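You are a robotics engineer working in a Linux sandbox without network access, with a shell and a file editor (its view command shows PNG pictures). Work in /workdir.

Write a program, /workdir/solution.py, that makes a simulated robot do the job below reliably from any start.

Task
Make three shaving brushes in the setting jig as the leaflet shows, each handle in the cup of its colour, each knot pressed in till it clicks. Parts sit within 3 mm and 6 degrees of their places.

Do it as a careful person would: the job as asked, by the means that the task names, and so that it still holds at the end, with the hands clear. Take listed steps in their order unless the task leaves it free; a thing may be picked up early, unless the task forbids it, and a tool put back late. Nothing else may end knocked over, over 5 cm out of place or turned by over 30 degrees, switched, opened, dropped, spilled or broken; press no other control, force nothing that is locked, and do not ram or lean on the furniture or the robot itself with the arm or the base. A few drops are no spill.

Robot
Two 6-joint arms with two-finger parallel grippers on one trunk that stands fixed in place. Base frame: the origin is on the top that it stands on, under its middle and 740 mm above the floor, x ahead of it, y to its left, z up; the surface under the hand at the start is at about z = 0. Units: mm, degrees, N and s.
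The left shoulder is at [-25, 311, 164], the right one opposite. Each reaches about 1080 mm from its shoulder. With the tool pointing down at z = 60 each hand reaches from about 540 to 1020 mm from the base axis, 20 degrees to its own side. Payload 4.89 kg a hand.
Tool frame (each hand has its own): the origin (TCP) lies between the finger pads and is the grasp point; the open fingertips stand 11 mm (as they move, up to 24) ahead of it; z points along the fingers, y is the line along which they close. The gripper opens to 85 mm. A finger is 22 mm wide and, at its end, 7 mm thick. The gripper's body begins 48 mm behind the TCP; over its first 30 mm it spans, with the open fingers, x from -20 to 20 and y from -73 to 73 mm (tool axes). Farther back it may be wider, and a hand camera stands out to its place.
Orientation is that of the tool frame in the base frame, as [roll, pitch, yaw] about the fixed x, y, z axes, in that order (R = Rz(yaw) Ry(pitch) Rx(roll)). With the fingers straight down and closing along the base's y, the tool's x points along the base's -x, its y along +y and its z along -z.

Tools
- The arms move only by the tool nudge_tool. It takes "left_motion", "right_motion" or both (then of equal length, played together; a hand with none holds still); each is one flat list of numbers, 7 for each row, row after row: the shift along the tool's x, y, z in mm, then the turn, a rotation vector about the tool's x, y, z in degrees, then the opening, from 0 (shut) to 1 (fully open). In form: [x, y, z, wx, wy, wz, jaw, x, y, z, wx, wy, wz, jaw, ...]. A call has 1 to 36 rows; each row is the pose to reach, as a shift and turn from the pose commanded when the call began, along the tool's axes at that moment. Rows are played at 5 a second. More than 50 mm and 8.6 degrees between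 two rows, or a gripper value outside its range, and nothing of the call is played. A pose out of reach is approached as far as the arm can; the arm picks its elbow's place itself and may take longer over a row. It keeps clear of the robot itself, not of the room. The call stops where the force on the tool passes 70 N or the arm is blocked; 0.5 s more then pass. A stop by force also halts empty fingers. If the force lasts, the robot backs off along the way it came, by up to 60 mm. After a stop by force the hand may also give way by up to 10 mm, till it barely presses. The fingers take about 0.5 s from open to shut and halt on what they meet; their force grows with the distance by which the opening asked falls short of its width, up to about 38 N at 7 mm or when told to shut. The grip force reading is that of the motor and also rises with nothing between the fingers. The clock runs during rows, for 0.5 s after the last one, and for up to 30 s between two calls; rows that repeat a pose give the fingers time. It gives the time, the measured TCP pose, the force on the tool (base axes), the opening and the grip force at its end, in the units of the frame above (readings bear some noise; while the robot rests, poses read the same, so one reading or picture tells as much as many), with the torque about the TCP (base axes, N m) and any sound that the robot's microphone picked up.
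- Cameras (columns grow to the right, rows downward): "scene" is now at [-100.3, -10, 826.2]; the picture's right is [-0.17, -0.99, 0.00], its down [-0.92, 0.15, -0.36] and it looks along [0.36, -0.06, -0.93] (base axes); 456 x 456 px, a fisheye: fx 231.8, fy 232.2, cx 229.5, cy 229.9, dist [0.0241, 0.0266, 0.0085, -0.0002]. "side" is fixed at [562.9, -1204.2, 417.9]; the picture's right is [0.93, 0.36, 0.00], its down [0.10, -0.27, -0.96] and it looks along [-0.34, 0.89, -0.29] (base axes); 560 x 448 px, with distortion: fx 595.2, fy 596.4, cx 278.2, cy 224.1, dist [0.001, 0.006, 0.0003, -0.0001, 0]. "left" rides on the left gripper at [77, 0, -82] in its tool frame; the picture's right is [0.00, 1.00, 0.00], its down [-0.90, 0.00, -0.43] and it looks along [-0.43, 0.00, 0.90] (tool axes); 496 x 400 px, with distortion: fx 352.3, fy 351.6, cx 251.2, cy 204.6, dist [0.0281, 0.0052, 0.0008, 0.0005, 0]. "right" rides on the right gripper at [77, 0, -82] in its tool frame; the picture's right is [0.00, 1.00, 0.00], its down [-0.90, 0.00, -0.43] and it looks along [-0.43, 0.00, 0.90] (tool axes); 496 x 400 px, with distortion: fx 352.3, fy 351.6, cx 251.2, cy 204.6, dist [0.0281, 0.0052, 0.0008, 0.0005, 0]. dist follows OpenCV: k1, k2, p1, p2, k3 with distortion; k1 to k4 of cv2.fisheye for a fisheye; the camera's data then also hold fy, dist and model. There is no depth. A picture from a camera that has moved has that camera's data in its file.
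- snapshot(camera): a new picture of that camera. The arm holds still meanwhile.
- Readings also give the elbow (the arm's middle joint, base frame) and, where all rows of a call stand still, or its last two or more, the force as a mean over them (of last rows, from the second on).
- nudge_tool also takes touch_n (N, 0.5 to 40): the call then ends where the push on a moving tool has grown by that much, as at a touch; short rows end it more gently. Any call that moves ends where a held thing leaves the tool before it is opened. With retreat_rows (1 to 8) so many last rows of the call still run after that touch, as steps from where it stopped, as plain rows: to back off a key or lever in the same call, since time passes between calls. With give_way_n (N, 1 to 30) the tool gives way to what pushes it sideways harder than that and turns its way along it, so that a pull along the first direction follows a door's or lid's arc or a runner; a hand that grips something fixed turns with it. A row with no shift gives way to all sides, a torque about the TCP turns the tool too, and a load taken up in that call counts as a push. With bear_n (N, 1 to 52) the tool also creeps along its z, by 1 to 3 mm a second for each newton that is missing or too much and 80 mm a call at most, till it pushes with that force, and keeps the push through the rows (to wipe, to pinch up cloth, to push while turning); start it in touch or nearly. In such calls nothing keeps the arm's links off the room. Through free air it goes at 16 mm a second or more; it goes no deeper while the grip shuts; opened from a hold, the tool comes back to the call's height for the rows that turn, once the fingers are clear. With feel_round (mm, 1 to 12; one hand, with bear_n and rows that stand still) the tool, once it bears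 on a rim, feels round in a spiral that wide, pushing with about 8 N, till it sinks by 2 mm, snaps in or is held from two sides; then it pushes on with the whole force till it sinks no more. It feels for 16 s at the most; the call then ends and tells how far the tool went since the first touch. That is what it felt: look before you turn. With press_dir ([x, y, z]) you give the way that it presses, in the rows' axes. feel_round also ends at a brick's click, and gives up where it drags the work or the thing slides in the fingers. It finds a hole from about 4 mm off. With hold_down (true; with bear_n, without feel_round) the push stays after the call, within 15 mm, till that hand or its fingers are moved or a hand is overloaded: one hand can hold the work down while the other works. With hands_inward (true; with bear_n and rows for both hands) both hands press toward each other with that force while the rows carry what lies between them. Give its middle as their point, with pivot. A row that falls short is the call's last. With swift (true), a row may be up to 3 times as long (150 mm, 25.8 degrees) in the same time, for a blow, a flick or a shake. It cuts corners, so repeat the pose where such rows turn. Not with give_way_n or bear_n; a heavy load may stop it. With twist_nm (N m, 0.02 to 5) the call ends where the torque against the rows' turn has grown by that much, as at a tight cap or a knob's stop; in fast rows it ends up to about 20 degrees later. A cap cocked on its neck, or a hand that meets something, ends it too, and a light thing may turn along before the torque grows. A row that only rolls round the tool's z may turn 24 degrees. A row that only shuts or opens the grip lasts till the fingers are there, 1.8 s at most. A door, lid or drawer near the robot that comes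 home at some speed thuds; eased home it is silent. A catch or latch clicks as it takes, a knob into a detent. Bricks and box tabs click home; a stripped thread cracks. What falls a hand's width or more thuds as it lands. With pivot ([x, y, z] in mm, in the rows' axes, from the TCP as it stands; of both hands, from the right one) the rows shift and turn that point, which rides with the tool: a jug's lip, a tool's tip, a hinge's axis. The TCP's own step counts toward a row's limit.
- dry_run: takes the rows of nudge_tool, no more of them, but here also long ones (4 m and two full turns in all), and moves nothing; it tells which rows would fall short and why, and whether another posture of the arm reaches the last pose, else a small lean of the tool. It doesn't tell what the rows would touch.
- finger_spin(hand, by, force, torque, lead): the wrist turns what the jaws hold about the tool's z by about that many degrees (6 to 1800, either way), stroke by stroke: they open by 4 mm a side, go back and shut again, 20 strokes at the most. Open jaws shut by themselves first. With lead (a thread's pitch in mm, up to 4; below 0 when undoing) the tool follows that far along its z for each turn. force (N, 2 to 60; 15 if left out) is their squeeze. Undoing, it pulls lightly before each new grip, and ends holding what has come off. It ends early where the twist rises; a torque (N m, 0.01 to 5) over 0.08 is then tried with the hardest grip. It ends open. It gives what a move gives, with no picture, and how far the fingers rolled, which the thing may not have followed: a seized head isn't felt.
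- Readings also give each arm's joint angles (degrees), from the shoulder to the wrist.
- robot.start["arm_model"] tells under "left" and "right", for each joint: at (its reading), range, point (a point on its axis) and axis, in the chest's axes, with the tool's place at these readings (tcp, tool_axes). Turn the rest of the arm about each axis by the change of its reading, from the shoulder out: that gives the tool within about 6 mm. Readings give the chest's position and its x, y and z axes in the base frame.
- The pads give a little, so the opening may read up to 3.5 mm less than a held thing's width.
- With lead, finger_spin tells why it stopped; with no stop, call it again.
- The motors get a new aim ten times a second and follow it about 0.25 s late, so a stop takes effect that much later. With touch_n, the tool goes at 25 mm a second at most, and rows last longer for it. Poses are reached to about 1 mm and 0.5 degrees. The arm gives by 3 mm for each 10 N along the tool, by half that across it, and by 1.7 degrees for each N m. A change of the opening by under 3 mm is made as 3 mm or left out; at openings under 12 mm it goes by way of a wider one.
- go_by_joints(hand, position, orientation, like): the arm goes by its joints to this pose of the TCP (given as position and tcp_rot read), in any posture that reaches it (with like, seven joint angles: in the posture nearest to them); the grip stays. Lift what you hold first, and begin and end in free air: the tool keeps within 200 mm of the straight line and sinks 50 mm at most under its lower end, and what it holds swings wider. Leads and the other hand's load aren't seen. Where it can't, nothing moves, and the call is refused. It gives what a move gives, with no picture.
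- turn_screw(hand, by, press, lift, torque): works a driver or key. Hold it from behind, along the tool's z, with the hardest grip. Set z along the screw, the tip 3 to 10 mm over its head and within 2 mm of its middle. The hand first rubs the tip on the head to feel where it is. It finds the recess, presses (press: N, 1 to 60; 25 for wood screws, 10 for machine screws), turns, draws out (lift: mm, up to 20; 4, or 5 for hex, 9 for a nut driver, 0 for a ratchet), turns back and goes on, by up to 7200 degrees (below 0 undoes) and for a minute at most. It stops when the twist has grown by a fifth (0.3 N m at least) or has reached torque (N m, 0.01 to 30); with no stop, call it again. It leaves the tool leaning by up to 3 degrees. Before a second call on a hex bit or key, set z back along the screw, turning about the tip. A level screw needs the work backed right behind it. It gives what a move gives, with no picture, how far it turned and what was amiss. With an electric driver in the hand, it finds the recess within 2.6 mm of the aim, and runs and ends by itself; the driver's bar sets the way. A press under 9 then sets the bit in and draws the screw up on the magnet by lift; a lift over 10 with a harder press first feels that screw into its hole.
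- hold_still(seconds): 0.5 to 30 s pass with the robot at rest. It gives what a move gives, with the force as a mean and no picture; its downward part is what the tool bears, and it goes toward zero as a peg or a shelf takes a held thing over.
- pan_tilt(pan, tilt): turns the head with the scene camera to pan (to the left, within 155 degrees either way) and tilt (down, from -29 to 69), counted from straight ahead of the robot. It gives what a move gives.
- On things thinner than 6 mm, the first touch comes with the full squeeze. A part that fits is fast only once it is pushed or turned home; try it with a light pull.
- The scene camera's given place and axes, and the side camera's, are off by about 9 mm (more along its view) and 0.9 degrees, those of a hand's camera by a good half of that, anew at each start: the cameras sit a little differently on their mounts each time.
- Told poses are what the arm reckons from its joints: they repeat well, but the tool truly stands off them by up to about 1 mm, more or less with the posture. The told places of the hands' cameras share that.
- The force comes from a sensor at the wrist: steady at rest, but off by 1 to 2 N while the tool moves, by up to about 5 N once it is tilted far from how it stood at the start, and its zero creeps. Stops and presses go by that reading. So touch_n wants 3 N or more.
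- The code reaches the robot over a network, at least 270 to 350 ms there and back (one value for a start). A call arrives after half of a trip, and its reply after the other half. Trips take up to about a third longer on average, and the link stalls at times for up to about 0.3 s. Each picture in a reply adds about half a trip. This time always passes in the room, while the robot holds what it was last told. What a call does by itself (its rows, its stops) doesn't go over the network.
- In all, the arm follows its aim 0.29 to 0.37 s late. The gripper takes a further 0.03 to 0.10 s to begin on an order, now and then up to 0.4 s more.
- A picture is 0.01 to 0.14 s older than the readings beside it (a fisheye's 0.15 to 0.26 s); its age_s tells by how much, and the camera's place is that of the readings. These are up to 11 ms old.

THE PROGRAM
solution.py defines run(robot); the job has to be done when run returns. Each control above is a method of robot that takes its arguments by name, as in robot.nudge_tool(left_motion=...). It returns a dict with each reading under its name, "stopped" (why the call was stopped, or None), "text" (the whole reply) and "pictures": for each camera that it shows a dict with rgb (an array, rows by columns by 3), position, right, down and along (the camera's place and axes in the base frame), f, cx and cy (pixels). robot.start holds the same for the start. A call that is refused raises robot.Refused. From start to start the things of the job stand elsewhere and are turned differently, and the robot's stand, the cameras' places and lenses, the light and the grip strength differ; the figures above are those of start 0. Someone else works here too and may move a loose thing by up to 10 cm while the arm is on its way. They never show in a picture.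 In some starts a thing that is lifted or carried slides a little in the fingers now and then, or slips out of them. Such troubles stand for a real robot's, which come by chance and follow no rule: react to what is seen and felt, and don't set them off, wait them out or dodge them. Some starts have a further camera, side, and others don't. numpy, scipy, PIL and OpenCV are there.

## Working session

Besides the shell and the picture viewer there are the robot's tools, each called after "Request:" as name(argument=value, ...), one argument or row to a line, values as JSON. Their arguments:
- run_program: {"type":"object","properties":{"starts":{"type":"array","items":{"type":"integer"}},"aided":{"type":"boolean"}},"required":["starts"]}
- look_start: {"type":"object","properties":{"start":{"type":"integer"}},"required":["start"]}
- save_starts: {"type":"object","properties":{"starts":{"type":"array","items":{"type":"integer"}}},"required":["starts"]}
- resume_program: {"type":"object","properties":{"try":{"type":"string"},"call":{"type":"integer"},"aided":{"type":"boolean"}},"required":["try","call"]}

Start 0 reads:
time_s: 0.0
left_position: [470.0, -67.4, 259.2]
left_tcp_rot: [180.0, 0.0, -180.0]
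left_ft_force: [0.0, 0.0, 0.0]
left_ft_torque: [0.0, 0.0, 0.0]
left_finger_gap: 85.2
left_grip_force: 0.0
left_joint angles: [37.8, 18.7, 0.0, 80.9, 99.6, 90.0, 37.7]
left_elbow: [162.8, 330.9, 567.0]
right_position: [319.0, -791.9, 322.9]
right_tcp_rot: [-180.0, 0.0, 180.0]
right_ft_force: [0.0, 0.0, 0.0]
right_ft_torque: [0.0, 0.0, 0.0]
right_finger_gap: 85.2
right_grip_force: 0.0
right_joint angles: [-72.4, -7.9, 0.0, 100.9, 93.0, 90.0, -72.3]
right_elbow: [49.2, -362.0, 585.1]
chest position: [0.2, -0.1, 164.2]
chest axes: [[1.0, 0.0, 0.0], [0.0, 1.0, 0.0], [0.0, 0.0, 1.0]]
head pan, tilt: [-9.5, 68.8]
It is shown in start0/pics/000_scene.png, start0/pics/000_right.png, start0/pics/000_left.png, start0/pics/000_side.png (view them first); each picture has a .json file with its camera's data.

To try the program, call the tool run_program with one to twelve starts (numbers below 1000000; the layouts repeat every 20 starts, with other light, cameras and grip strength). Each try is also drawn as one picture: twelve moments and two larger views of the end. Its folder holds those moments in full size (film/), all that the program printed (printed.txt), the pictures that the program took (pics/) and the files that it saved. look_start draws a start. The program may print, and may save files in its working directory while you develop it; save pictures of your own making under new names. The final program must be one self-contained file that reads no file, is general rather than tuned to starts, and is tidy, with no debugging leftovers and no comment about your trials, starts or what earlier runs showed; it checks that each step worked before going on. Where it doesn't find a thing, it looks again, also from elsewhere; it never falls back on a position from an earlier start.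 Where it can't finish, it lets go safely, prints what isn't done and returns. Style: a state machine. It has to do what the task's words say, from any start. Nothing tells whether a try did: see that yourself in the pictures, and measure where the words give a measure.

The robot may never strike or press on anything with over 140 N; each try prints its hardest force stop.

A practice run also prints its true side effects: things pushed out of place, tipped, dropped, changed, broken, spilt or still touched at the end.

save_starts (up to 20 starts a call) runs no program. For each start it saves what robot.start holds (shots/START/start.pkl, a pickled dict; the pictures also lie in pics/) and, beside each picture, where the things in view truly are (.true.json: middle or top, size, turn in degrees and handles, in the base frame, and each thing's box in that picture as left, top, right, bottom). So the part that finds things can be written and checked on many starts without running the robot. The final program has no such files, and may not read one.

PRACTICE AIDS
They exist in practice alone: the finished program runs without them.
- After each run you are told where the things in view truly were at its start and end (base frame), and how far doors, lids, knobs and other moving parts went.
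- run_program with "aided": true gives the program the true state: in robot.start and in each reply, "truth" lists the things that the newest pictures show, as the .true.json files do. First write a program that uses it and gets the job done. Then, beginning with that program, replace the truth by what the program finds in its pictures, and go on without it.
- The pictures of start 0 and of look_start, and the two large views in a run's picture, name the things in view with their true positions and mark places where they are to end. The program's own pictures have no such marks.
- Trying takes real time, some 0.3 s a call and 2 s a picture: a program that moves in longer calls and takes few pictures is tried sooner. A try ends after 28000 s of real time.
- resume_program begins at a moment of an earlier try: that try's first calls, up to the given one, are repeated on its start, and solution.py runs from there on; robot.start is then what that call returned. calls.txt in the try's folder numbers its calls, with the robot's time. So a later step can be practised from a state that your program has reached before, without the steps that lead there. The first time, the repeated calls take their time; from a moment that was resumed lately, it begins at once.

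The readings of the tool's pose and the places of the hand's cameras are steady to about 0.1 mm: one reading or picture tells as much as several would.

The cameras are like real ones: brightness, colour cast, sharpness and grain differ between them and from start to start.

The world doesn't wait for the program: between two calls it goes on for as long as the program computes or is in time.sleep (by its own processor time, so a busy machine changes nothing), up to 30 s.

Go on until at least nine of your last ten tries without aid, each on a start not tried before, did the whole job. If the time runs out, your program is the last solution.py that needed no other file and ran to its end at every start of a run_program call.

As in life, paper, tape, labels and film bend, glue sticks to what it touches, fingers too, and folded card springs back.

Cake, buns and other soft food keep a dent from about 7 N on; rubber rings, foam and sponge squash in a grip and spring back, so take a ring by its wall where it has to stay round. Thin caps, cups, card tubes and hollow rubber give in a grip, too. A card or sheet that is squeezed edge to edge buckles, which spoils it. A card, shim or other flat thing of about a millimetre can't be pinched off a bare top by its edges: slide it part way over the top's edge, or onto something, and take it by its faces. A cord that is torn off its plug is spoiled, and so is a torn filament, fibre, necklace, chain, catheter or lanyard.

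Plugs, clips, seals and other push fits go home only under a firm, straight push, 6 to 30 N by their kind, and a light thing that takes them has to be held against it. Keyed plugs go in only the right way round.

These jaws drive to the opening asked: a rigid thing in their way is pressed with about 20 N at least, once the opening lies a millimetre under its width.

```bash
cd /workdir; ls -laR . | head -50; for f in start0/pics/*.json; do echo $f; cat $f; echo; done
```

```text
.:
total 16
drwxr-xr-x  4 agent agent 4096 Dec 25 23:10 .
drwxr-xr-x 22 root  root  4096 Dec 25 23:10 ..
drwxr-xr-x  2 agent agent 4096 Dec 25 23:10 pics
drwxr-xr-x  3 agent agent 4096 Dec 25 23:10 start0

./pics:
total 8
drwxr-xr-x 2 agent agent 4096 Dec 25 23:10 .
drwxr-xr-x 4 agent agent 4096 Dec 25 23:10 ..

./start0:
total 12
drwxr-xr-x 3 agent agent 4096 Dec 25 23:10 .
drwxr-xr-x 4 agent agent 4096 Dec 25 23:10 ..
drwxr-xr-x 2 agent agent 4096 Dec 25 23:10 pics

./start0/pics:
total 1140
drwxr-xr-x 2 agent agent   4096 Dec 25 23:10 .
drwxr-xr-x 3 agent agent   4096 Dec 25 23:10 ..
-rw-r--r-- 1 agent agent    270 Jan  1  1970 000_left.json
-rw-r--r-- 1 agent agent 263895 Jan  1  1970 000_left.png
-rw-r--r-- 1 agent agent    270 Jan  1  1970 000_right.json
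-rw-r--r-- 1 agent agent 220531 Jan  1  1970 000_right.png
-rw-r--r-- 1 agent agent    271 Jan  1  1970 000_scene.json
-rw-r--r-- 1 agent agent 284206 Jan  1  1970 000_scene.png
-rw-r--r-- 1 agent agent    272 Jan  1  1970 000_side.json
-rw-r--r-- 1 agent agent 366916 Jan  1  1970 000_side.png
start0/pics/000_left.json
{"position": [393.9, -66.9, 341.2], "right": [0.0005, 1.0, -0.0014], "down": [0.9027, 0.0001, 0.4303], "along": [0.4303, -0.0015, -0.9027], "f": 352.3, "cx": 251.2, "cy": 204.6, "fy": 351.6, "dist": [0.0281, 0.0052, 0.0008, 0.0005, 0], "model": "radial", "age_s": 0.023}
start0/pics/000_right.json
{"position": [241.0, -791.7, 404.1], "right": [0.0005, 1.0, -0.0012], "down": [0.9026, 0.0001, 0.4305], "along": [0.4305, -0.0013, -0.9026], "f": 352.3, "cx": 251.2, "cy": 204.6, "fy": 351.6, "dist": [0.0281, 0.0052, 0.0008, 0.0005, 0], "model": "radial", "age_s": 0.04}
start0/pics/000_scene.json
{"position": [-100.3, -10.0, 826.2], "right": [-0.1652, -0.9863, 0.0], "down": [-0.9192, 0.1539, -0.3624], "along": [0.3574, -0.0598, -0.932], "f": 231.8, "cx": 229.5, "cy": 229.9, "fy": 232.2, "dist": [0.0241, 0.0266, 0.0085, -0.0002], "model": "fisheye", "age_s": 0.23}
start0/pics/000_side.json
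{"position": [562.9, -1204.2, 417.9], "right": [0.9348, 0.3552, 0.0], "down": [0.1032, -0.2715, -0.9569], "along": [-0.3399, 0.8945, -0.2905], "f": 595.2, "cx": 278.2, "cy": 224.1, "fy": 596.4, "dist": [0.001, 0.006, 0.0003, -0.0001, 0], "model": "radial", "age_s": 0.026}
```

View /workdir/start0/pics/000_scene.png

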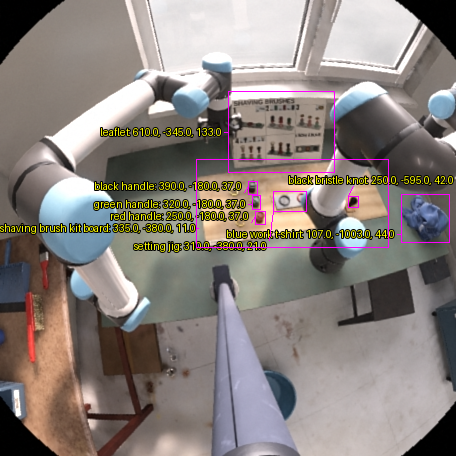

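View /workdir/start0/pics/000_right.png

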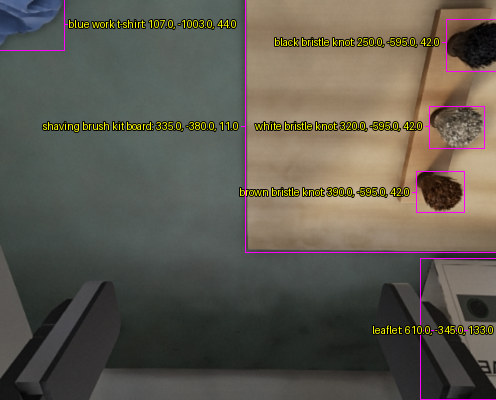

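View /workdir/start0/pics/000_left.png

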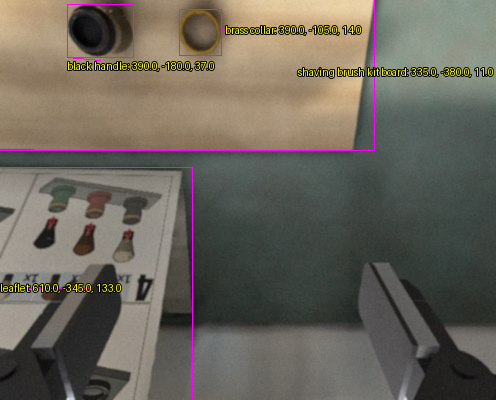

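View /workdir/start0/pics/000_side.png

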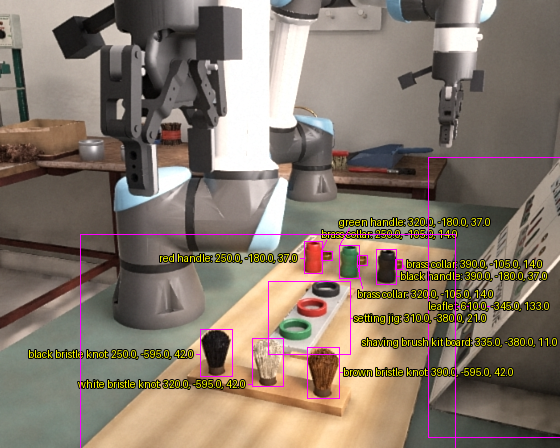

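Request:
save_starts(
  starts=[0,1,2,3,4,5,6,7,8,9,10,11,12,13,14,15,16,17,18,19],
)

```text
shots/0: start.pkl, pics/000_scene.true.json, pics/000_right.true.json, pics/000_left.true.json, pics/000_side.true.json
shots/1: start.pkl, pics/000_scene.true.json, pics/000_right.true.json, pics/000_left.true.json, pics/000_side.true.json
shots/2: start.pkl, pics/000_scene.true.json, pics/000_right.true.json, pics/000_left.true.json, pics/000_side.true.json
shots/3: start.pkl, pics/000_scene.true.json, pics/000_right.true.json, pics/000_left.true.json, pics/000_side.true.json
shots/4: start.pkl, pics/000_scene.true.json, pics/000_right.true.json, pics/000_left.true.json, pics/000_side.true.json
shots/5: start.pkl, pics/000_scene.true.json, pics/000_right.true.json, pics/000_left.true.json, pics/000_side.true.json
shots/6: start.pkl, pics/000_scene.true.json, pics/000_right.true.json, pics/000_left.true.json, pics/000_side.true.json
shots/7: start.pkl, pics/000_scene.true.json, pics/000_right.true.json, pics/000_left.true.json, pics/000_side.true.json
shots/8: start.pkl, pics/000_scene.true.json, pics/000_right.true.json, pics/000_left.true.json, pics/000_side.true.json
shots/9: start.pkl, pics/000_scene.true.json, pics/000_right.true.json, pics/000_left.true.json, pics/000_side.true.json
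shots/10: start.pkl, pics/000_scene.true.json, pics/000_right.true.json, pics/000_left.true.json, pics/000_side.true.json
shots/11: start.pkl, pics/000_scene.true.json, pics/000_right.true.json, pics/000_left.true.json, pics/000_side.true.json
shots/12: start.pkl, pics/000_scene.true.json, pics/000_right.true.json, pics/000_left.true.json, pics/000_side.true.json
shots/13: start.pkl, pics/000_scene.true.json, pics/000_right.true.json, pics/000_left.true.json, pics/000_side.true.json
shots/14: start.pkl, pics/000_scene.true.json, pics/000_right.true.json, pics/000_left.true.json, pics/000_side.true.json
shots/15: start.pkl, pics/000_scene.true.json, pics/000_right.true.json, pics/000_left.true.json, pics/000_side.true.json
shots/16: start.pkl, pics/000_scene.true.json, pics/000_right.true.json, pics/000_left.true.json, pics/000_side.true.json
shots/17: start.pkl, pics/000_scene.true.json, pics/000_right.true.json, pics/000_left.true.json, pics/000_side.true.json
shots/18: start.pkl, pics/000_scene.true.json, pics/000_right.true.json, pics/000_left.true.json, pics/000_side.true.json
shots/19: start.pkl, pics/000_scene.true.json, pics/000_right.true.json, pics/000_left.true.json, pics/000_side.true.json
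```

```bash
cd /workdir; python3 -c "import cv2, scipy, numpy, sys; print(cv2.__version__, scipy.__version__, numpy.__version__, sys.version)"; nproc; free -g; pip list 2>/dev/null | head -50
```

```text
4.12.0 1.16.1 2.3.5 3.13.15 (main, Aug  5 2026, 12:25:43) [GCC 15.3.0]
2
               total        used        free      shared  buff/cache   available
Mem:               3           0           3           0           0           3
Swap:              0           0           0
```

```bash
cd /workdir; ls shots/0 shots/0/pics; cat shots/0/pics/000_scene.true.json; echo; cat shots/0/pics/000_side.true.json; python3 -c "
import pickle
d=pickle.load(open('shots/0/start.pkl','rb'))
for k,v in d.items():
    if k=='pictures':
        for c,p in v.items(): print(c,{a:(b if a!='rgb' else b.shape) for a,b in p.items()})
    else: print(k,':',v)
"
```

```text
shots/0:
pics
start.pkl

shots/0/pics:
000_left.json
000_left.png
000_left.true.json
000_right.json
000_right.png
000_right.true.json
000_scene.json
000_scene.png
000_scene.true.json
000_side.json
000_side.png
000_side.true.json
{"time_s": 0.0, "things": [{"name": "black handle", "centre": [390.0, -180.0, 37.0], "size": [34.0, 34.0, 55.0], "yaw": -90.0, "tilt": 0, "foot_top_z": [9.0, 64.0], "box": [248, 181, 257, 194]}, {"name": "brass collar", "centre": [250.0, -105.0, 14.0], "size": [34.0, 34.0, 10.0], "yaw": -90.0, "tilt": 0, "foot_top_z": [9.0, 20.0]}, {"name": "red handle", "centre": [250.0, -180.0, 37.0], "size": [34.0, 34.0, 55.0], "yaw": -90.0, "tilt": 0, "foot_top_z": [9.0, 64.0], "box": [255, 211, 265, 224]}, {"name": "brass collar", "centre": [320.0, -105.0, 14.0], "size": [34.0, 34.0, 10.0], "yaw": -90.0, "tilt": 0, "foot_top_z": [9.0, 20.0]}, {"name": "green handle", "centre": [320.0, -180.0, 37.0], "size":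 [34.0, 34.0, 55.0], "yaw": -90.0, "tilt": 0, "foot_top_z": [9.0, 64.0], "box": [252, 195, 260, 209]}, {"name": "brass collar", "centre": [390.0, -105.0, 14.0], "size": [34.0, 34.0, 10.0], "yaw": -90.0, "tilt": 0, "foot_top_z": [9.0, 20.0]}, {"name": "white bristle knot", "centre": [320.0, -595.0, 42.0], "size": [36.0, 36.0, 66.0], "yaw": -90.0, "tilt": 0, "foot_top_z": [9.0, 76.0]}, {"name": "brown bristle knot", "centre": [390.0, -595.0, 42.0], "size": [36.0, 36.0, 66.0], "yaw": -90.0, "tilt": 0, "foot_top_z": [9.0, 76.0]}, {"name": "black bristle knot", "centre": [250.0, -595.0, 42.0], "size": [36.0, 36.0, 66.0], "yaw": -90.0, "tilt": 0, "foot_top_z": [9.0, 76.0], "box": [348, 196, 358, 207]}, {"name": "leaflet", "centre": [610.0, -345.0, 133.0], "size": [420.0, 193.0, 265.0], "yaw": -91.0, "tilt": 0, "foot_top_z": [0.0, 265.0], "box": [228, 91, 334, 172]}, {"name": "blue work t-shirt", "centre": [107.0, -1003.0, 44.0], "corners": [[208.0, -919.0, 2.0], [32.0, -940.0, 61.0], [36.0, -1094.0, 3.0], [255.0, -1068.0, 7.0]], "top_z": 144.0, "own_corners": [[116.0, -1097.0, 3.0], [89.0, -993.0, 2.0], [236.0, -1084.0, 12.0], [48.0, -1072.0, 1.0]], "lies_open": 0.12, "neck": [140.0, -893.0, 5.0], "box": [401, 194, 449, 242]}, {"name": "setting jig", "centre": [310.0, -380.0, 21.0], "size": [240.0, 64.0, 24.0], "yaw": -90.0, "tilt": 0, "foot_top_z": [9.0, 33.0], "box": [273, 191, 306, 211]}, {"name": "shaving brush kit board", "centre": [335.0, -380.0, 11.0], "size": [840.0, 320.0, 21.0], "yaw": -90.0, "tilt": 0, "foot_top_z": [0.0, 21.0], "box": [196, 159, 388, 247]}]}
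{"time_s": 0.0, "things": [{"name": "black handle", "centre": [390.0, -180.0, 37.0], "size": [34.0, 34.0, 55.0], "yaw": -90.0, "tilt": 0, "foot_top_z": [9.0, 64.0], "box": [376, 249, 396, 284]}, {"name": "brass collar", "centre": [250.0, -105.0, 14.0], "size": [34.0, 34.0, 10.0], "yaw": -90.0, "tilt": 0, "foot_top_z": [9.0, 20.0], "box": [321, 251, 332, 260]}, {"name": "red handle", "centre": [250.0, -180.0, 37.0], "size": [34.0, 34.0, 55.0], "yaw": -90.0, "tilt": 0, "foot_top_z": [9.0, 64.0], "box": [304, 241, 322, 273]}, {"name": "brass collar", "centre": [320.0, -105.0, 14.0], "size": [34.0, 34.0, 10.0], "yaw": -90.0, "tilt": 0, "foot_top_z": [9.0, 20.0], "box": [357, 255, 367, 265]}, {"name": "green handle", "centre": [320.0, -180.0, 37.0], "size": [34.0, 34.0, 55.0], "yaw": -90.0, "tilt": 0, "foot_top_z": [9.0, 64.0], "box": [339, 245, 359, 278]}, {"name": "brass collar", "centre": [390.0, -105.0, 14.0], "size": [34.0, 34.0, 10.0], "yaw": -90.0, "tilt": 0, "foot_top_z": [9.0, 20.0], "box": [395, 259, 402, 269]}, {"name": "white bristle knot", "centre": [320.0, -595.0, 42.0], "size": [36.0, 36.0, 66.0], "yaw": -90.0, "tilt": 0, "foot_top_z": [9.0, 76.0], "box": [252, 338, 283, 386]}, {"name": "brown bristle knot", "centre": [390.0, -595.0, 42.0], "size": [36.0, 36.0, 66.0], "yaw": -90.0, "tilt": 0, "foot_top_z": [9.0, 76.0], "box": [307, 347, 339, 398]}, {"name": "black bristle knot", "centre": [250.0, -595.0, 42.0], "size": [36.0, 36.0, 66.0], "yaw": -90.0, "tilt": 0, "foot_top_z": [9.0, 76.0], "box": [200, 329, 232, 376]}, {"name": "leaflet", "centre": [610.0, -345.0, 133.0], "size": [420.0, 193.0, 265.0], "yaw": -91.0, "tilt": 0, "foot_top_z": [0.0, 265.0], "box": [428, 157, 562, 437]}, {"name": "blue work t-shirt", "centre": [107.0, -1003.0, 44.0], "corners": [[208.0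, -919.0, 2.0], [32.0, -940.0, 61.0], [36.0, -1094.0, 3.0], [255.0, -1068.0, 7.0]], "top_z": 144.0, "own_corners": [[116.0, -1097.0, 3.0], [89.0, -993.0, 2.0], [236.0, -1084.0, 12.0], [48.0, -1072.0, 1.0]], "lies_open": 0.12, "neck": [140.0, -893.0, 5.0]}, {"name": "setting jig", "centre": [310.0, -380.0, 21.0], "size": [240.0, 64.0, 24.0], "yaw": -90.0, "tilt": 0, "foot_top_z": [9.0, 33.0], "box": [268, 281, 350, 354]}, {"name": "shaving brush kit board", "centre": [335.0, -380.0, 11.0], "size": [840.0, 320.0, 21.0], "yaw": -90.0, "tilt": 0, "foot_top_z": [0.0, 21.0], "box": [80, 234, 455, 450]}]}stopped : None
text : time_s: 0.0
left_position: [470.0, -67.4, 259.2]
left_tcp_rot: [180.0, 0.0, -180.0]
left_ft_force: [0.0, 0.0, 0.0]
left_ft_torque: [0.0, 0.0, 0.0]
left_finger_gap: 85.2
left_grip_force: 0.0
left_joint angles: [37.8, 18.7, 0.0, 80.9, 99.6, 90.0, 37.7]
left_elbow: [162.8, 330.9, 567.0]
right_position: [319.0, -791.9, 322.9]
right_tcp_rot: [-180.0, 0.0, 180.0]
right_ft_force: [0.0, 0.0, 0.0]
right_ft_torque: [0.0, 0.0, 0.0]
right_finger_gap: 85.2
right_grip_force: 0.0
right_joint angles: [-72.4, -7.9, 0.0, 100.9, 93.0, 90.0, -72.3]
right_elbow: [49.2, -362.0, 585.1]
chest position: [0.2, -0.1, 164.2]
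chest axes: [[1.0, 0.0, 0.0], [0.0, 1.0, 0.0], [0.0, 0.0, 1.0]]
head pan, tilt: [-9.5, 68.8]
time_s : 0.0
left_position : [470.0, -67.4, 259.2]
left_tcp_rot : [180.0, 0.0, -180.0]
left_ft_force : [0.0, 0.0, 0.0]
left_ft_torque : [0.0, 0.0, 0.0]
left_finger_gap : 85.2
left_grip_force : 0.0
left_joint angles : [37.8, 18.7, 0.0, 80.9, 99.6, 90.0, 37.7]
left_elbow : [162.8, 330.9, 567.0]
right_position : [319.0, -791.9, 322.9]
right_tcp_rot : [-180.0, 0.0, 180.0]
right_ft_force : [0.0, 0.0, 0.0]
right_ft_torque : [0.0, 0.0, 0.0]
right_finger_gap : 85.2
right_grip_force : 0.0
right_joint angles : [-72.4, -7.9, 0.0, 100.9, 93.0, 90.0, -72.3]
right_elbow : [49.2, -362.0, 585.1]
chest position : [0.2, -0.1, 164.2]
chest axes : [[1.0, 0.0, 0.0], [0.0, 1.0, 0.0], [0.0, 0.0, 1.0]]
head pan, tilt : [-9.5, 68.8]
scene {'position': array([-100.3,  -10. ,  826.2]), 'right': array([-0.1652, -0.9863,  0.    ]), 'down': array([-0.9192,  0.1539, -0.3624]), 'along': array([ 0.3574, -0.0598, -0.932 ]), 'f': 231.8, 'cx': 229.5, 'cy': 229.9, 'fy': 232.2, 'dist': array([ 0.0241,  0.0266,  0.0085, -0.0002]), 'model': 'fisheye', 'age_s': 0.23, 'rgb': (456, 456, 3)}
right {'position': array([ 241. , -791.7,  404.1]), 'right': array([ 5.0e-04,  1.0e+00, -1.2e-03]), 'down': array([9.026e-01, 1.000e-04, 4.305e-01]), 'along': array([ 0.4305, -0.0013, -0.9026]), 'f': 352.3, 'cx': 251.2, 'cy': 204.6, 'fy': 351.6, 'dist': array([0.0281, 0.0052, 0.0008, 0.0005, 0.    ]), 'model': 'radial', 'age_s': 0.04, 'rgb': (400, 496, 3)}
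left {'position': array([393.9, -66.9, 341.2]), 'right': array([ 5.0e-04,  1.0e+00, -1.4e-03]), 'down': array([9.027e-01, 1.000e-04, 4.303e-01]), 'along': array([ 0.4303, -0.0015, -0.9027]), 'f': 352.3, 'cx': 251.2, 'cy': 204.6, 'fy': 351.6, 'dist': array([0.0281, 0.0052, 0.0008, 0.0005, 0.    ]), 'model': 'radial', 'age_s': 0.023, 'rgb': (400, 496, 3)}
side {'position': array([  562.9, -1204.2,   417.9]), 'right': array([0.9348, 0.3552, 0.    ]), 'down': array([ 0.1032, -0.2715, -0.9569]), 'along': array([-0.3399,  0.8945, -0.2905]), 'f': 595.2, 'cx': 278.2, 'cy': 224.1, 'fy': 596.4, 'dist': array([ 0.001 ,  0.006 ,  0.0003, -0.0001,  0.    ]), 'model': 'radial', 'age_s': 0.026, 'rgb': (448, 560, 3)}
arm_model : {'left': {'at': [37.77, 18.67, 0.0, 80.94, 99.6, 89.96, 37.75], 'range': [[-170.0, 170.0], [-95.0, 112.0], [0.0, 0.0], [2.0, 164.0], [-66.0, 273.0], [-170.0, 170.0], [-175.0, 175.0]], 'point': [[60.0, 420.0, 0.0], [-24.5, 310.9, 0.0], [-24.5, 310.9, 0.0], [163.2, 331.2, 402.7], [468.8, 94.5, 337.2], [391.0, -5.9, 337.2], [470.0, -67.2, 237.2]], 'axis': [[0.0, 0.0, -1.0], [0.6124, 0.7905, 0.0], [0.0, 0.0, 0.0], [0.6124, 0.7905, 0.0], [-0.6124, -0.7905, 0.0], [0.7905, -0.6124, -0.0001], [0.0005, 0.0005, 1.0]], 'slides': [False, False, False, False, False, False, False], 'tcp': [469.9, -67.3, 95.2], 'tool_axes': [[-1.0, 0.0003, 0.0005], [0.0003, 1.0, -0.0005], [-0.0005, -0.0005, -1.0]]}, 'right': {'at': [-72.35, -7.92, 0.0, 100.86, 92.96, 90.0, -72.34], 'range': [[-170.0, 170.0], [-95.0, 112.0], [0.0, 0.0], [2.0, 164.0], [-66.0, 273.0], [-170.0, 170.0], [-175.0, 175.0]], 'point': [[60.0, -420.0, 0.0], [191.5, -378.2, 0.0], [191.5, -378.2, 0.0], [48.9, -362.1, 421.0], [167.6, -735.1, 400.8], [288.6, -696.6, 400.8], [318.9, -792.0, 300.9]], 'axis': [[0.0, 0.0, 1.0],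 [0.9529, 0.3031, 0.0], [0.0, 0.0, 0.0], [0.9529, 0.3031, 0.0], [-0.9529, -0.3031, 0.0], [-0.3031, 0.953, -0.0003], [0.0001, -0.0003, -1.0]], 'slides': [False, False, False, False, False, False, False], 'tcp': [318.9, -792.0, 158.8], 'tool_axes': [[-1.0, 0.0003, -0.0001], [0.0003, 1.0, -0.0003], [0.0001, -0.0003, -1.0]]}}
```

```bash
cd /workdir; cat > summ.py <<'E'
import pickle, json, glob
for s in range(20):
    d=pickle.load(open(f'shots/{s}/start.pkl','rb'))
    print('---',s,d['left_position'],d['left_tcp_rot'],d['right_position'],d['right_tcp_rot'],d['chest position'],d['head pan, tilt'],list(d['pictures']))
    seen={}
    for f in glob.glob(f'shots/{s}/pics/*.true.json'):
        for t in json.load(open(f))['things']:
            seen[(t['name'],tuple(t['centre']))]=t
    print('; '.join(f"{k[0]} {[int(x) for x in k[1]]} {t.get('yaw')} {[int(x) for x in t.get('size',[])] if s<3 or 'board' in k[0] or 'leaf' in k[0] else ''}" for k,t in sorted(seen.items())))
E
python3 summ.py
```

```text
--- 0 [470.0, -67.4, 259.2] [180.0, 0.0, -180.0] [319.0, -791.9, 322.9] [-180.0, 0.0, 180.0] [0.2, -0.1, 164.2] [-9.5, 68.8] ['scene', 'right', 'left', 'side']
black bristle knot [250, -595, 42] -90.0 [36, 36, 66]; black handle [390, -180, 37] -90.0 [34, 34, 55]; blue work t-shirt [107, -1003, 44] None []; brass collar [250, -105, 14] -90.0 [34, 34, 10]; brass collar [320, -105, 14] -90.0 [34, 34, 10]; brass collar [390, -105, 14] -90.0 [34, 34, 10]; brown bristle knot [390, -595, 42] -90.0 [36, 36, 66]; green handle [320, -180, 37] -90.0 [34, 34, 55]; leaflet [610, -345, 133] -91.0 [420, 193, 265]; red handle [250, -180, 37] -90.0 [34, 34, 55]; setting jig [310, -380, 21] -90.0 [240, 64, 24]; shaving brush kit board [335, -380, 11] -90.0 [840, 320, 21]; white bristle knot [320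, -595, 42] -90.0 [36, 36, 66]
--- 1 [470.2, -64.8, 266.8] [-180.0, 0.0, 180.0] [343.5, -531.8, 253.3] [180.0, 0.2, -179.8] [0.1, -0.0, 164.1] [-26.0, 68.8] ['scene', 'right', 'left', 'side']
black bristle knot [250, -595, 42] -90.0 [36, 36, 66]; black handle [390, -180, 37] -90.0 [34, 34, 55]; brass collar [250, -105, 14] -90.0 [34, 34, 10]; brass collar [320, -105, 14] -90.0 [34, 34, 10]; brass collar [390, -105, 14] -90.0 [34, 34, 10]; brown bristle knot [390, -595, 42] -90.0 [36, 36, 66]; green handle [320, -180, 37] -90.0 [34, 34, 55]; leaflet [613, -387, 133] -89.0 [420, 193, 265]; red handle [250, -180, 37] -90.0 [34, 34, 55]; setting jig [310, -380, 21] -90.0 [240, 64, 24]; shaving brush kit board [335, -380, 11] -90.0 [840, 320, 21]; white bristle knot [320, -595, 42] -90.0 [36, 36, 66]
--- 2 [386.2, -43.6, 327.7] [-180.0, 0.1, -180.0] [349.9, -513.1, 344.4] [-179.9, 0.0, 180.0] [0.2, 0.1, 164.1] [-4.7, 68.8] ['scene', 'right', 'left', 'side']
black bristle knot [250, -595, 42] -90.0 [36, 36, 66]; black handle [390, -180, 37] -90.0 [34, 34, 55]; brass collar [250, -105, 14] -90.0 [34, 34, 10]; brass collar [320, -105, 14] -90.0 [34, 34, 10]; brass collar [390, -105, 14] -90.0 [34, 34, 10]; brown bristle knot [390, -595, 42] -90.0 [36, 36, 66]; green handle [320, -180, 37] -90.0 [34, 34, 55]; leaflet [607, -386, 133] -89.0 [420, 193, 265]; red handle [250, -180, 37] -90.0 [34, 34, 55]; setting jig [310, -380, 21] -90.0 [240, 64, 24]; shaving brush kit board [335, -380, 11] -90.0 [840, 320, 21]; white bristle knot [320, -595, 42] -90.0 [36, 36, 66]
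--- 3 [384.0, -59.3, 297.6] [180.0, 0.0, -180.0] [307.3, -780.0, 285.1] [-179.8, -0.1, -180.0] [-0.1, -0.0, 163.9] [-66.4, 52.0] ['scene', 'right', 'left', 'side']
black bristle knot [250, -595, 42] -90.0 ; black handle [390, -180, 37] -90.0 ; blue work t-shirt [107, -1003, 44] None ; brass collar [250, -105, 14] -90.0 ; brass collar [320, -105, 14] -90.0 ; brass collar [390, -105, 14] -90.0 ; brown bristle knot [390, -595, 42] -90.0 ; green handle [320, -180, 37] -90.0 ; red handle [250, -180, 37] -90.0 ; setting jig [310, -380, 21] -90.0 ; shaving brush kit board [335, -380, 11] -90.0 [840, 320, 21]; white bristle knot [320, -595, 42] -90.0 
--- 4 [474.8, -9.0, 281.2] [180.0, 0.0, -180.0] [308.1, -780.7, 264.8] [180.0, 0.0, 180.0] [-0.2, -0.2, 164.1] [-21.5, 56.7] ['scene', 'right', 'left', 'side']
black bristle knot [250, -595, 42] -90.0 ; black handle [390, -180, 37] -90.0 ; blue work t-shirt [107, -1003, 44] None ; brass collar [250, -105, 14] -90.0 ; brass collar [320, -105, 14] -90.0 ; brass collar [390, -105, 14] -90.0 ; brown bristle knot [390, -595, 42] -90.0 ; green handle [320, -180, 37] -90.0 ; leaflet [613, -359, 133] -89.0 [420, 193, 265]; red handle [250, -180, 37] -90.0 ; white bristle knot [320, -595, 42] -90.0 
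--- 5 [560.7, -19.5, 337.8] [180.0, 0.0, -179.9] [302.4, -776.2, 311.3] [-180.0, 0.0, -180.0] [-0.1, -0.0, 164.0] [-49.5, 42.8] ['scene', 'right', 'left', 'side']
black bristle knot [250, -595, 42] -90.0 ; black handle [390, -180, 37] -90.0 ; blue work t-shirt [107, -1003, 44] None ; brass collar [250, -105, 14] -90.0 ; brass collar [320, -105, 14] -90.0 ; brass collar [390, -105, 14] -90.0 ; brown bristle knot [390, -595, 42] -90.0 ; green handle [320, -180, 37] -90.0 ; red handle [250, -180, 37] -90.0 ; white bristle knot [320, -595, 42] -90.0 
--- 6 [388.3, -10.9, 346.0] [179.9, 0.0, -180.0] [350.4, -543.6, 290.2] [-179.9, 0.0, -179.9] [-0.0, 0.1, 164.0] [-61.6, 49.6] ['scene', 'right', 'left', 'side']
black bristle knot [250, -595, 42] -90.0 ; black handle [390, -180, 37] -90.0 ; brass collar [250, -105, 14] -90.0 ; brass collar [320, -105, 14] -90.0 ; brass collar [390, -105, 14] -90.0 ; brown bristle knot [390, -595, 42] -90.0 ; green handle [320, -180, 37] -90.0 ; leaflet [612, -384, 133] -90.0 [420, 193, 265]; red handle [250, -180, 37] -90.0 ; setting jig [310, -380, 21] -90.0 ; shaving brush kit board [335, -380, 11] -90.0 [840, 320, 21]; white bristle knot [320, -595, 42] -90.0 
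--- 7 [558.1, -59.6, 307.1] [-180.0, 0.1, 180.0] [401.8, -459.3, 304.3] [-180.0, 0.0, -180.0] [-0.0, -0.2, 163.9] [-10.2, 43.4] ['scene', 'right', 'left', 'side']
black bristle knot [250, -595, 42] -90.0 ; black handle [390, -180, 37] -90.0 ; brass collar [250, -105, 14] -90.0 ; brass collar [320, -105, 14] -90.0 ; brass collar [390, -105, 14] -90.0 ; brown bristle knot [390, -595, 42] -90.0 ; green handle [320, -180, 37] -90.0 ; leaflet [605, -364, 133] -91.0 [420, 193, 265]; red handle [250, -180, 37] -90.0 ; setting jig [310, -380, 21] -90.0 ; shaving brush kit board [335, -380, 11] -90.0 [840, 320, 21]; white bristle knot [320, -595, 42] -90.0 
--- 8 [466.7, -87.6, 286.6] [-180.0, 0.0, -180.0] [350.4, -896.6, 338.3] [180.0, 0.0, 180.0] [-0.0, 0.1, 164.1] [-20.3, 68.8] ['scene', 'right', 'left', 'side']
black bristle knot [250, -595, 42] -90.0 ; black handle [390, -180, 37] -90.0 ; blue work t-shirt [107, -1003, 44] None ; brass collar [250, -105, 14] -90.0 ; brass collar [320, -105, 14] -90.0 ; brass collar [390, -105, 14] -90.0 ; brown bristle knot [390, -595, 42] -90.0 ; green handle [320, -180, 37] -90.0 ; leaflet [605, -382, 133] -89.0 [420, 193, 265]; red handle [250, -180, 37] -90.0 ; setting jig [310, -380, 21] -90.0 ; shaving brush kit board [335, -380, 11] -90.0 [840, 320, 21]; white bristle knot [320, -595, 42] -90.0 
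--- 9 [553.9, -91.6, 278.4] [-180.0, 0.0, -180.0] [402.0, -442.6, 255.3] [-180.0, 0.0, -180.0] [0.2, 0.0, 163.9] [-14.5, 60.5] ['scene', 'right', 'left', 'side']
black bristle knot [250, -595, 42] -90.0 ; black handle [390, -180, 37] -90.0 ; brass collar [250, -105, 14] -90.0 ; brass collar [320, -105, 14] -90.0 ; brass collar [390, -105, 14] -90.0 ; brown bristle knot [390, -595, 42] -90.0 ; green handle [320, -180, 37] -90.0 ; leaflet [617, -376, 133] -90.0 [420, 193, 265]; red handle [250, -180, 37] -90.0 ; setting jig [310, -380, 21] -90.0 ; shaving brush kit board [335, -380, 11] -90.0 [840, 320, 21]; white bristle knot [320, -595, 42] -90.0 
--- 10 [560.3, -28.3, 311.1] [180.0, 0.0, -180.0] [318.7, -791.9, 317.3] [-180.0, 0.0, 180.0] [0.2, 0.0, 164.0] [-41.3, 68.8] ['scene', 'right', 'left', 'side']
black bristle knot [250, -595, 42] -90.0 ; black handle [390, -180, 37] -90.0 ; blue work t-shirt [107, -1003, 44] None ; brass collar [250, -105, 14] -90.0 ; brass collar [320, -105, 14] -90.0 ; brass collar [390, -105, 14] -90.0 ; brown bristle knot [390, -595, 42] -90.0 ; green handle [320, -180, 37] -90.0 ; leaflet [612, -390, 133] -89.0 [420, 193, 265]; red handle [250, -180, 37] -90.0 ; white bristle knot [320, -595, 42] -90.0 
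--- 11 [387.4, -27.6, 350.2] [-180.0, 0.1, 180.0] [307.6, -779.6, 305.9] [-180.0, 0.0, -180.0] [0.1, -0.1, 164.2] [-56.7, 40.8] ['scene', 'right', 'left', 'side']
black bristle knot [250, -595, 42] -90.0 ; black handle [390, -180, 37] -90.0 ; blue work t-shirt [107, -1003, 44] None ; brass collar [250, -105, 14] -90.0 ; brass collar [320, -105, 14] -90.0 ; brass collar [390, -105, 14] -90.0 ; brown bristle knot [390, -595, 42] -90.0 ; green handle [320, -180, 37] -90.0 ; red handle [250, -180, 37] -90.0 ; white bristle knot [320, -595, 42] -90.0 
--- 12 [474.7, -5.4, 251.5] [-180.0, 0.0, -180.0] [318.4, -790.8, 294.5] [-180.0, 0.1, -179.9] [0.0, 0.1, 164.1] [-22.4, 50.1] ['scene', 'right', 'left', 'side']
black bristle knot [250, -595, 42] -90.0 ; black handle [390, -180, 37] -90.0 ; blue work t-shirt [107, -1003, 44] None ; brass collar [250, -105, 14] -90.0 ; brass collar [320, -105, 14] -90.0 ; brass collar [390, -105, 14] -90.0 ; brown bristle knot [390, -595, 42] -90.0 ; green handle [320, -180, 37] -90.0 ; leaflet [615, -395, 133] -90.0 [420, 193, 265]; red handle [250, -180, 37] -90.0 ; white bristle knot [320, -595, 42] -90.0 
--- 13 [383.3, -63.0, 335.7] [-180.0, 0.1, -180.0] [375.1, -543.5, 277.8] [-179.8, 0.2, -179.9] [-0.0, 0.0, 164.0] [-56.4, 43.0] ['scene', 'right', 'left', 'side']
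black bristle knot [250, -595, 42] -90.0 ; black handle [390, -180, 37] -90.0 ; brass collar [250, -105, 14] -90.0 ; brass collar [320, -105, 14] -90.0 ; brass collar [390, -105, 14] -90.0 ; brown bristle knot [390, -595, 42] -90.0 ; green handle [320, -180, 37] -90.0 ; leaflet [612, -361, 133] -88.0 [420, 193, 265]; red handle [250, -180, 37] -90.0 ; setting jig [310, -380, 21] -90.0 ; shaving brush kit board [335, -380, 11] -90.0 [840, 320, 21]; white bristle knot [320, -595, 42] -90.0 
--- 14 [388.1, -23.3, 333.5] [-179.9, 0.1, -179.9] [310.6, -783.0, 288.2] [-180.0, 0.0, -180.0] [-0.0, 0.0, 163.8] [-17.8, 53.5] ['scene', 'right', 'left', 'side']
black bristle knot [250, -595, 42] -90.0 ; black handle [390, -180, 37] -90.0 ; blue work t-shirt [107, -1003, 44] None ; brass collar [250, -105, 14] -90.0 ; brass collar [320, -105, 14] -90.0 ; brass collar [390, -105, 14] -90.0 ; brown bristle knot [390, -595, 42] -90.0 ; green handle [320, -180, 37] -90.0 ; red handle [250, -180, 37] -90.0 ; white bristle knot [320, -595, 42] -90.0 
--- 15 [384.8, -55.7, 353.0] [-179.9, 0.0, 179.9] [349.5, -900.1, 351.0] [180.0, 0.0, -180.0] [-0.0, -0.0, 164.1] [-17.2, 64.7] ['scene', 'right', 'left', 'side']
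black bristle knot [250, -595, 42] -90.0 ; black handle [390, -180, 37] -90.0 ; blue work t-shirt [107, -1003, 44] None ; brass collar [250, -105, 14] -90.0 ; brass collar [320, -105, 14] -90.0 ; brass collar [390, -105, 14] -90.0 ; brown bristle knot [390, -595, 42] -90.0 ; green handle [320, -180, 37] -90.0 ; red handle [250, -180, 37] -90.0 ; white bristle knot [320, -595, 42] -90.0 
--- 16 [470.3, -65.4, 249.0] [-180.0, 0.0, 180.0] [320.4, -793.5, 355.9] [-180.0, 0.0, -180.0] [0.2, -0.1, 164.2] [-35.8, 47.2] ['scene', 'right', 'left', 'side']
black bristle knot [250, -595, 42] -90.0 ; black handle [390, -180, 37] -90.0 ; blue work t-shirt [107, -1003, 44] None ; brass collar [250, -105, 14] -90.0 ; brass collar [320, -105, 14] -90.0 ; brass collar [390, -105, 14] -90.0 ; brown bristle knot [390, -595, 42] -90.0 ; green handle [320, -180, 37] -90.0 ; leaflet [613, -401, 133] -89.0 [420, 193, 265]; red handle [250, -180, 37] -90.0 ; setting jig [310, -380, 21] -90.0 ; shaving brush kit board [335, -380, 11] -90.0 [840, 320, 21]; white bristle knot [320, -595, 42] -90.0 
--- 17 [384.6, -55.6, 320.9] [-179.9, 0.0, 180.0] [292.0, -767.6, 264.6] [179.9, -0.1, -180.0] [0.1, 0.2, 164.2] [-29.7, 68.8] ['scene', 'right', 'left', 'side']
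black bristle knot [250, -595, 42] -90.0 ; black handle [390, -180, 37] -90.0 ; blue work t-shirt [107, -1003, 44] None ; brass collar [250, -105, 14] -90.0 ; brass collar [320, -105, 14] -90.0 ; brass collar [390, -105, 14] -90.0 ; brown bristle knot [390, -595, 42] -90.0 ; green handle [320, -180, 37] -90.0 ; red handle [250, -180, 37] -90.0 ; white bristle knot [320, -595, 42] -90.0 
--- 18 [472.5, -47.5, 268.6] [-179.9, -0.1, 179.9] [359.6, -509.8, 332.2] [-179.9, 0.0, 180.0] [0.1, -0.2, 164.1] [-20.0, 51.0] ['scene', 'right', 'left', 'side']
black bristle knot [250, -595, 42] -90.0 ; black handle [390, -180, 37] -90.0 ; brass collar [250, -105, 14] -90.0 ; brass collar [320, -105, 14] -90.0 ; brass collar [390, -105, 14] -90.0 ; brown bristle knot [390, -595, 42] -90.0 ; green handle [320, -180, 37] -90.0 ; leaflet [600, -380, 133] -90.0 [420, 193, 265]; red handle [250, -180, 37] -90.0 ; setting jig [310, -380, 21] -90.0 ; shaving brush kit board [335, -380, 11] -90.0 [840, 320, 21]; white bristle knot [320, -595, 42] -90.0 
--- 19 [474.5, -21.4, 297.3] [-179.9, 0.1, -180.0] [310.0, -781.3, 260.5] [-180.0, 0.0, -179.9] [-0.1, -0.0, 164.1] [-31.7, 38.4] ['scene', 'right', 'left', 'side']
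black bristle knot [250, -595, 42] -90.0 ; black handle [390, -180, 37] -90.0 ; blue work t-shirt [107, -1003, 44] None ; brass collar [250, -105, 14] -90.0 ; brass collar [320, -105, 14] -90.0 ; brass collar [390, -105, 14] -90.0 ; brown bristle knot [390, -595, 42] -90.0 ; green handle [320, -180, 37] -90.0 ; leaflet [600, -380, 133] -90.0 [420, 193, 265]; red handle [250, -180, 37] -90.0 ; white bristle knot [320, -595, 42] -90.0 
```

```bash
cd /workdir; mkdir -p v; python3 -c "
import pickle, numpy as np, cv2
ims=[pickle.load(open(f'shots/{s}/start.pkl','rb'))['pictures']['scene']['rgb'] for s in range(20)]
for k in range(2):
    sub=ims[k*10:k*10+10]+[np.zeros_like(ims[0])]*2
    m=np.vstack([np.hstack(sub[i*4:i*4+4]) for i in range(3)])
    cv2.imwrite(f'v/scene{k}.png',m[:,:,::-1])
"
```

```text
(no output)
```

View /workdir/v/scene0.png

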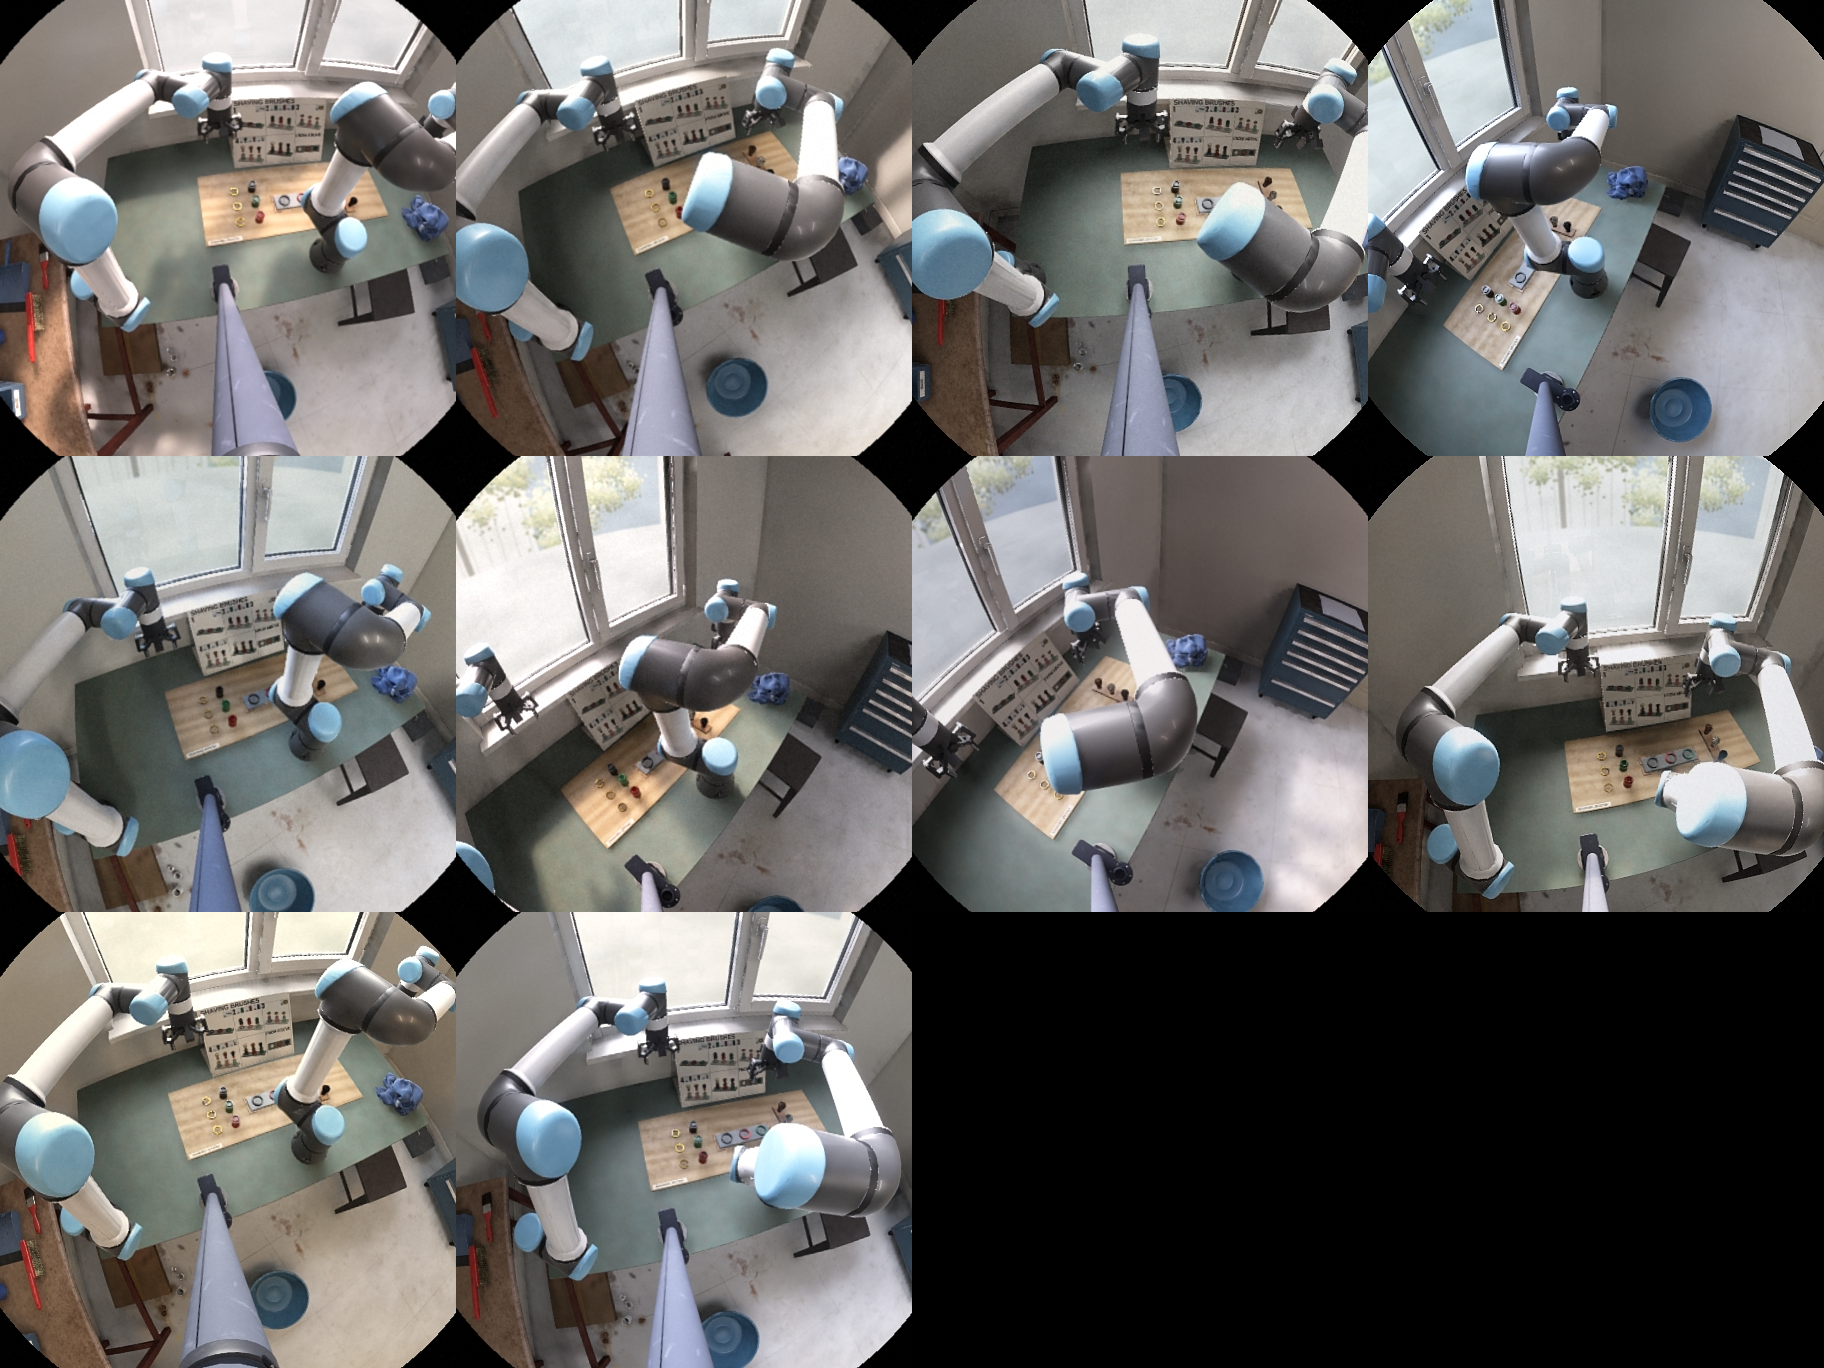

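```bash
cd /workdir; python3 -c "
import pickle, numpy as np, cv2
D=[pickle.load(open(f'shots/{s}/start.pkl','rb'))['pictures'] for s in range(20)]
ims=[d['side']['rgb'] for d in D]
print([i.shape for i in ims])
m=np.vstack([np.hstack(ims[i*3:i*3+3]) for i in range(3)])
cv2.imwrite('v/side.png',m[:,:,::-1])
ims=[d['right']['rgb'] for d in D]
m=np.vstack([np.hstack(ims[i*4:i*4+4]) for i in range(3)])
cv2.imwrite('v/right.png',m[:,:,::-1])
for d in D: print(d['side']['position'],d['left']['f'],d['right']['f'],d['left']['cx'],d['left']['dist'],d['scene']['position'])
"
```

```text
[(448, 560, 3), (448, 560, 3), (448, 560, 3), (448, 560, 3), (448, 560, 3), (448, 560, 3), (448, 560, 3), (448, 560, 3), (448, 560, 3), (448, 560, 3), (448, 560, 3), (448, 560, 3), (448, 560, 3), (448, 560, 3), (448, 560, 3), (448, 560, 3), (448, 560, 3), (448, 560, 3), (448, 560, 3), (448, 560, 3)]
[  562.9 -1204.2   417.9] 352.3 352.3 251.2 [0.0281 0.0052 0.0008 0.0005 0.    ] [-100.3  -10.   826.2]
[534.2 675.  644.9] 352.3 352.3 251.2 [0.0281 0.0052 0.0008 0.0005 0.    ] [-105.6  -26.5  826.2]
[516.5 408.  355.5] 352.3 352.3 251.2 [0.0281 0.0052 0.0008 0.0005 0.    ] [-99.7  -4.9 826.2]
[520.2 337.3 440.8] 352.3 352.3 251.2 [0.0281 0.0052 0.0008 0.0005 0.    ] [-126.8  -76.   847.4]
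[364.3 449.8 447. ] 352.3 352.3 251.2 [0.0281 0.0052 0.0008 0.0005 0.    ] [-88.  -28.3 840.8]
[577.8 468.2 352.8] 352.3 352.3 251.2 [0.0281 0.0052 0.0008 0.0005 0.    ] [-100.   -70.2  861.4]
[  113.3 -1097.3   306.8] 352.3 352.3 251.2 [0.0281 0.0052 0.0008 0.0005 0.    ] [-119.3  -75.2  850.9]
[  105.8 -1099.5   514.3] 352.3 352.3 251.2 [0.0281 0.0052 0.0008 0.0005 0.    ] [-69.7 -16.3 860.5]
[584.1 656.3 571.4] 352.3 352.3 251.2 [0.0281 0.0052 0.0008 0.0005 0.    ] [-103.2  -21.   826.3]
[  -49.3 -1091.2   358.1] 352.3 352.3 251.2 [0.0281 0.0052 0.0008 0.0005 0.    ] [-90.  -18.2 835.8]
[358.8 478.8 438.3] 352.3 352.3 251.2 [0.0281 0.0052 0.0008 0.0005 0.    ] [-114.5  -39.9  826.3]
[441.7 413.8 410.1] 352.3 352.3 251.2 [0.0281 0.0052 0.0008 0.0005 0.    ] [-108.4  -78.7  864.8]
[307.4 462.6 411.7] 352.3 352.3 251.2 [0.0281 0.0052 0.0008 0.0005 0.    ] [-81.3 -32.4 850.2]
[600.  351.3 331. ] 352.3 352.3 251.2 [0.0281 0.0052 0.0008 0.0005 0.    ] [-109.   -76.8  861.1]
[502.4 415.8 310.8] 352.3 352.3 251.2 [0.0281 0.0052 0.0008 0.0005 0.    ] [-82.7 -24.9 845.2]
[621.8 293.2 502.3] 352.3 352.3 251.2 [0.0281 0.0052 0.0008 0.0005 0.    ] [-96.5 -19.7 830.7]
[338.1 373.8 495.5] 352.3 352.3 251.2 [0.0281 0.0052 0.0008 0.0005 0.    ] [-88.5 -51.5 854.6]
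[556.8 311.9 486.3] 352.3 352.3 251.2 [0.0281 0.0052 0.0008 0.0005 0.    ] [-107.4  -30.   826.3]
[  132.2 -1109.5   357.7] 352.3 352.3 251.2 [0.0281 0.0052 0.0008 0.0005 0.    ] [-81.  -28.8 848.9]
[609.3 387.4 399.2] 352.3 352.3 251.2 [0.0281 0.0052 0.0008 0.0005 0.    ] [-78.2 -50.4 868.7]
```

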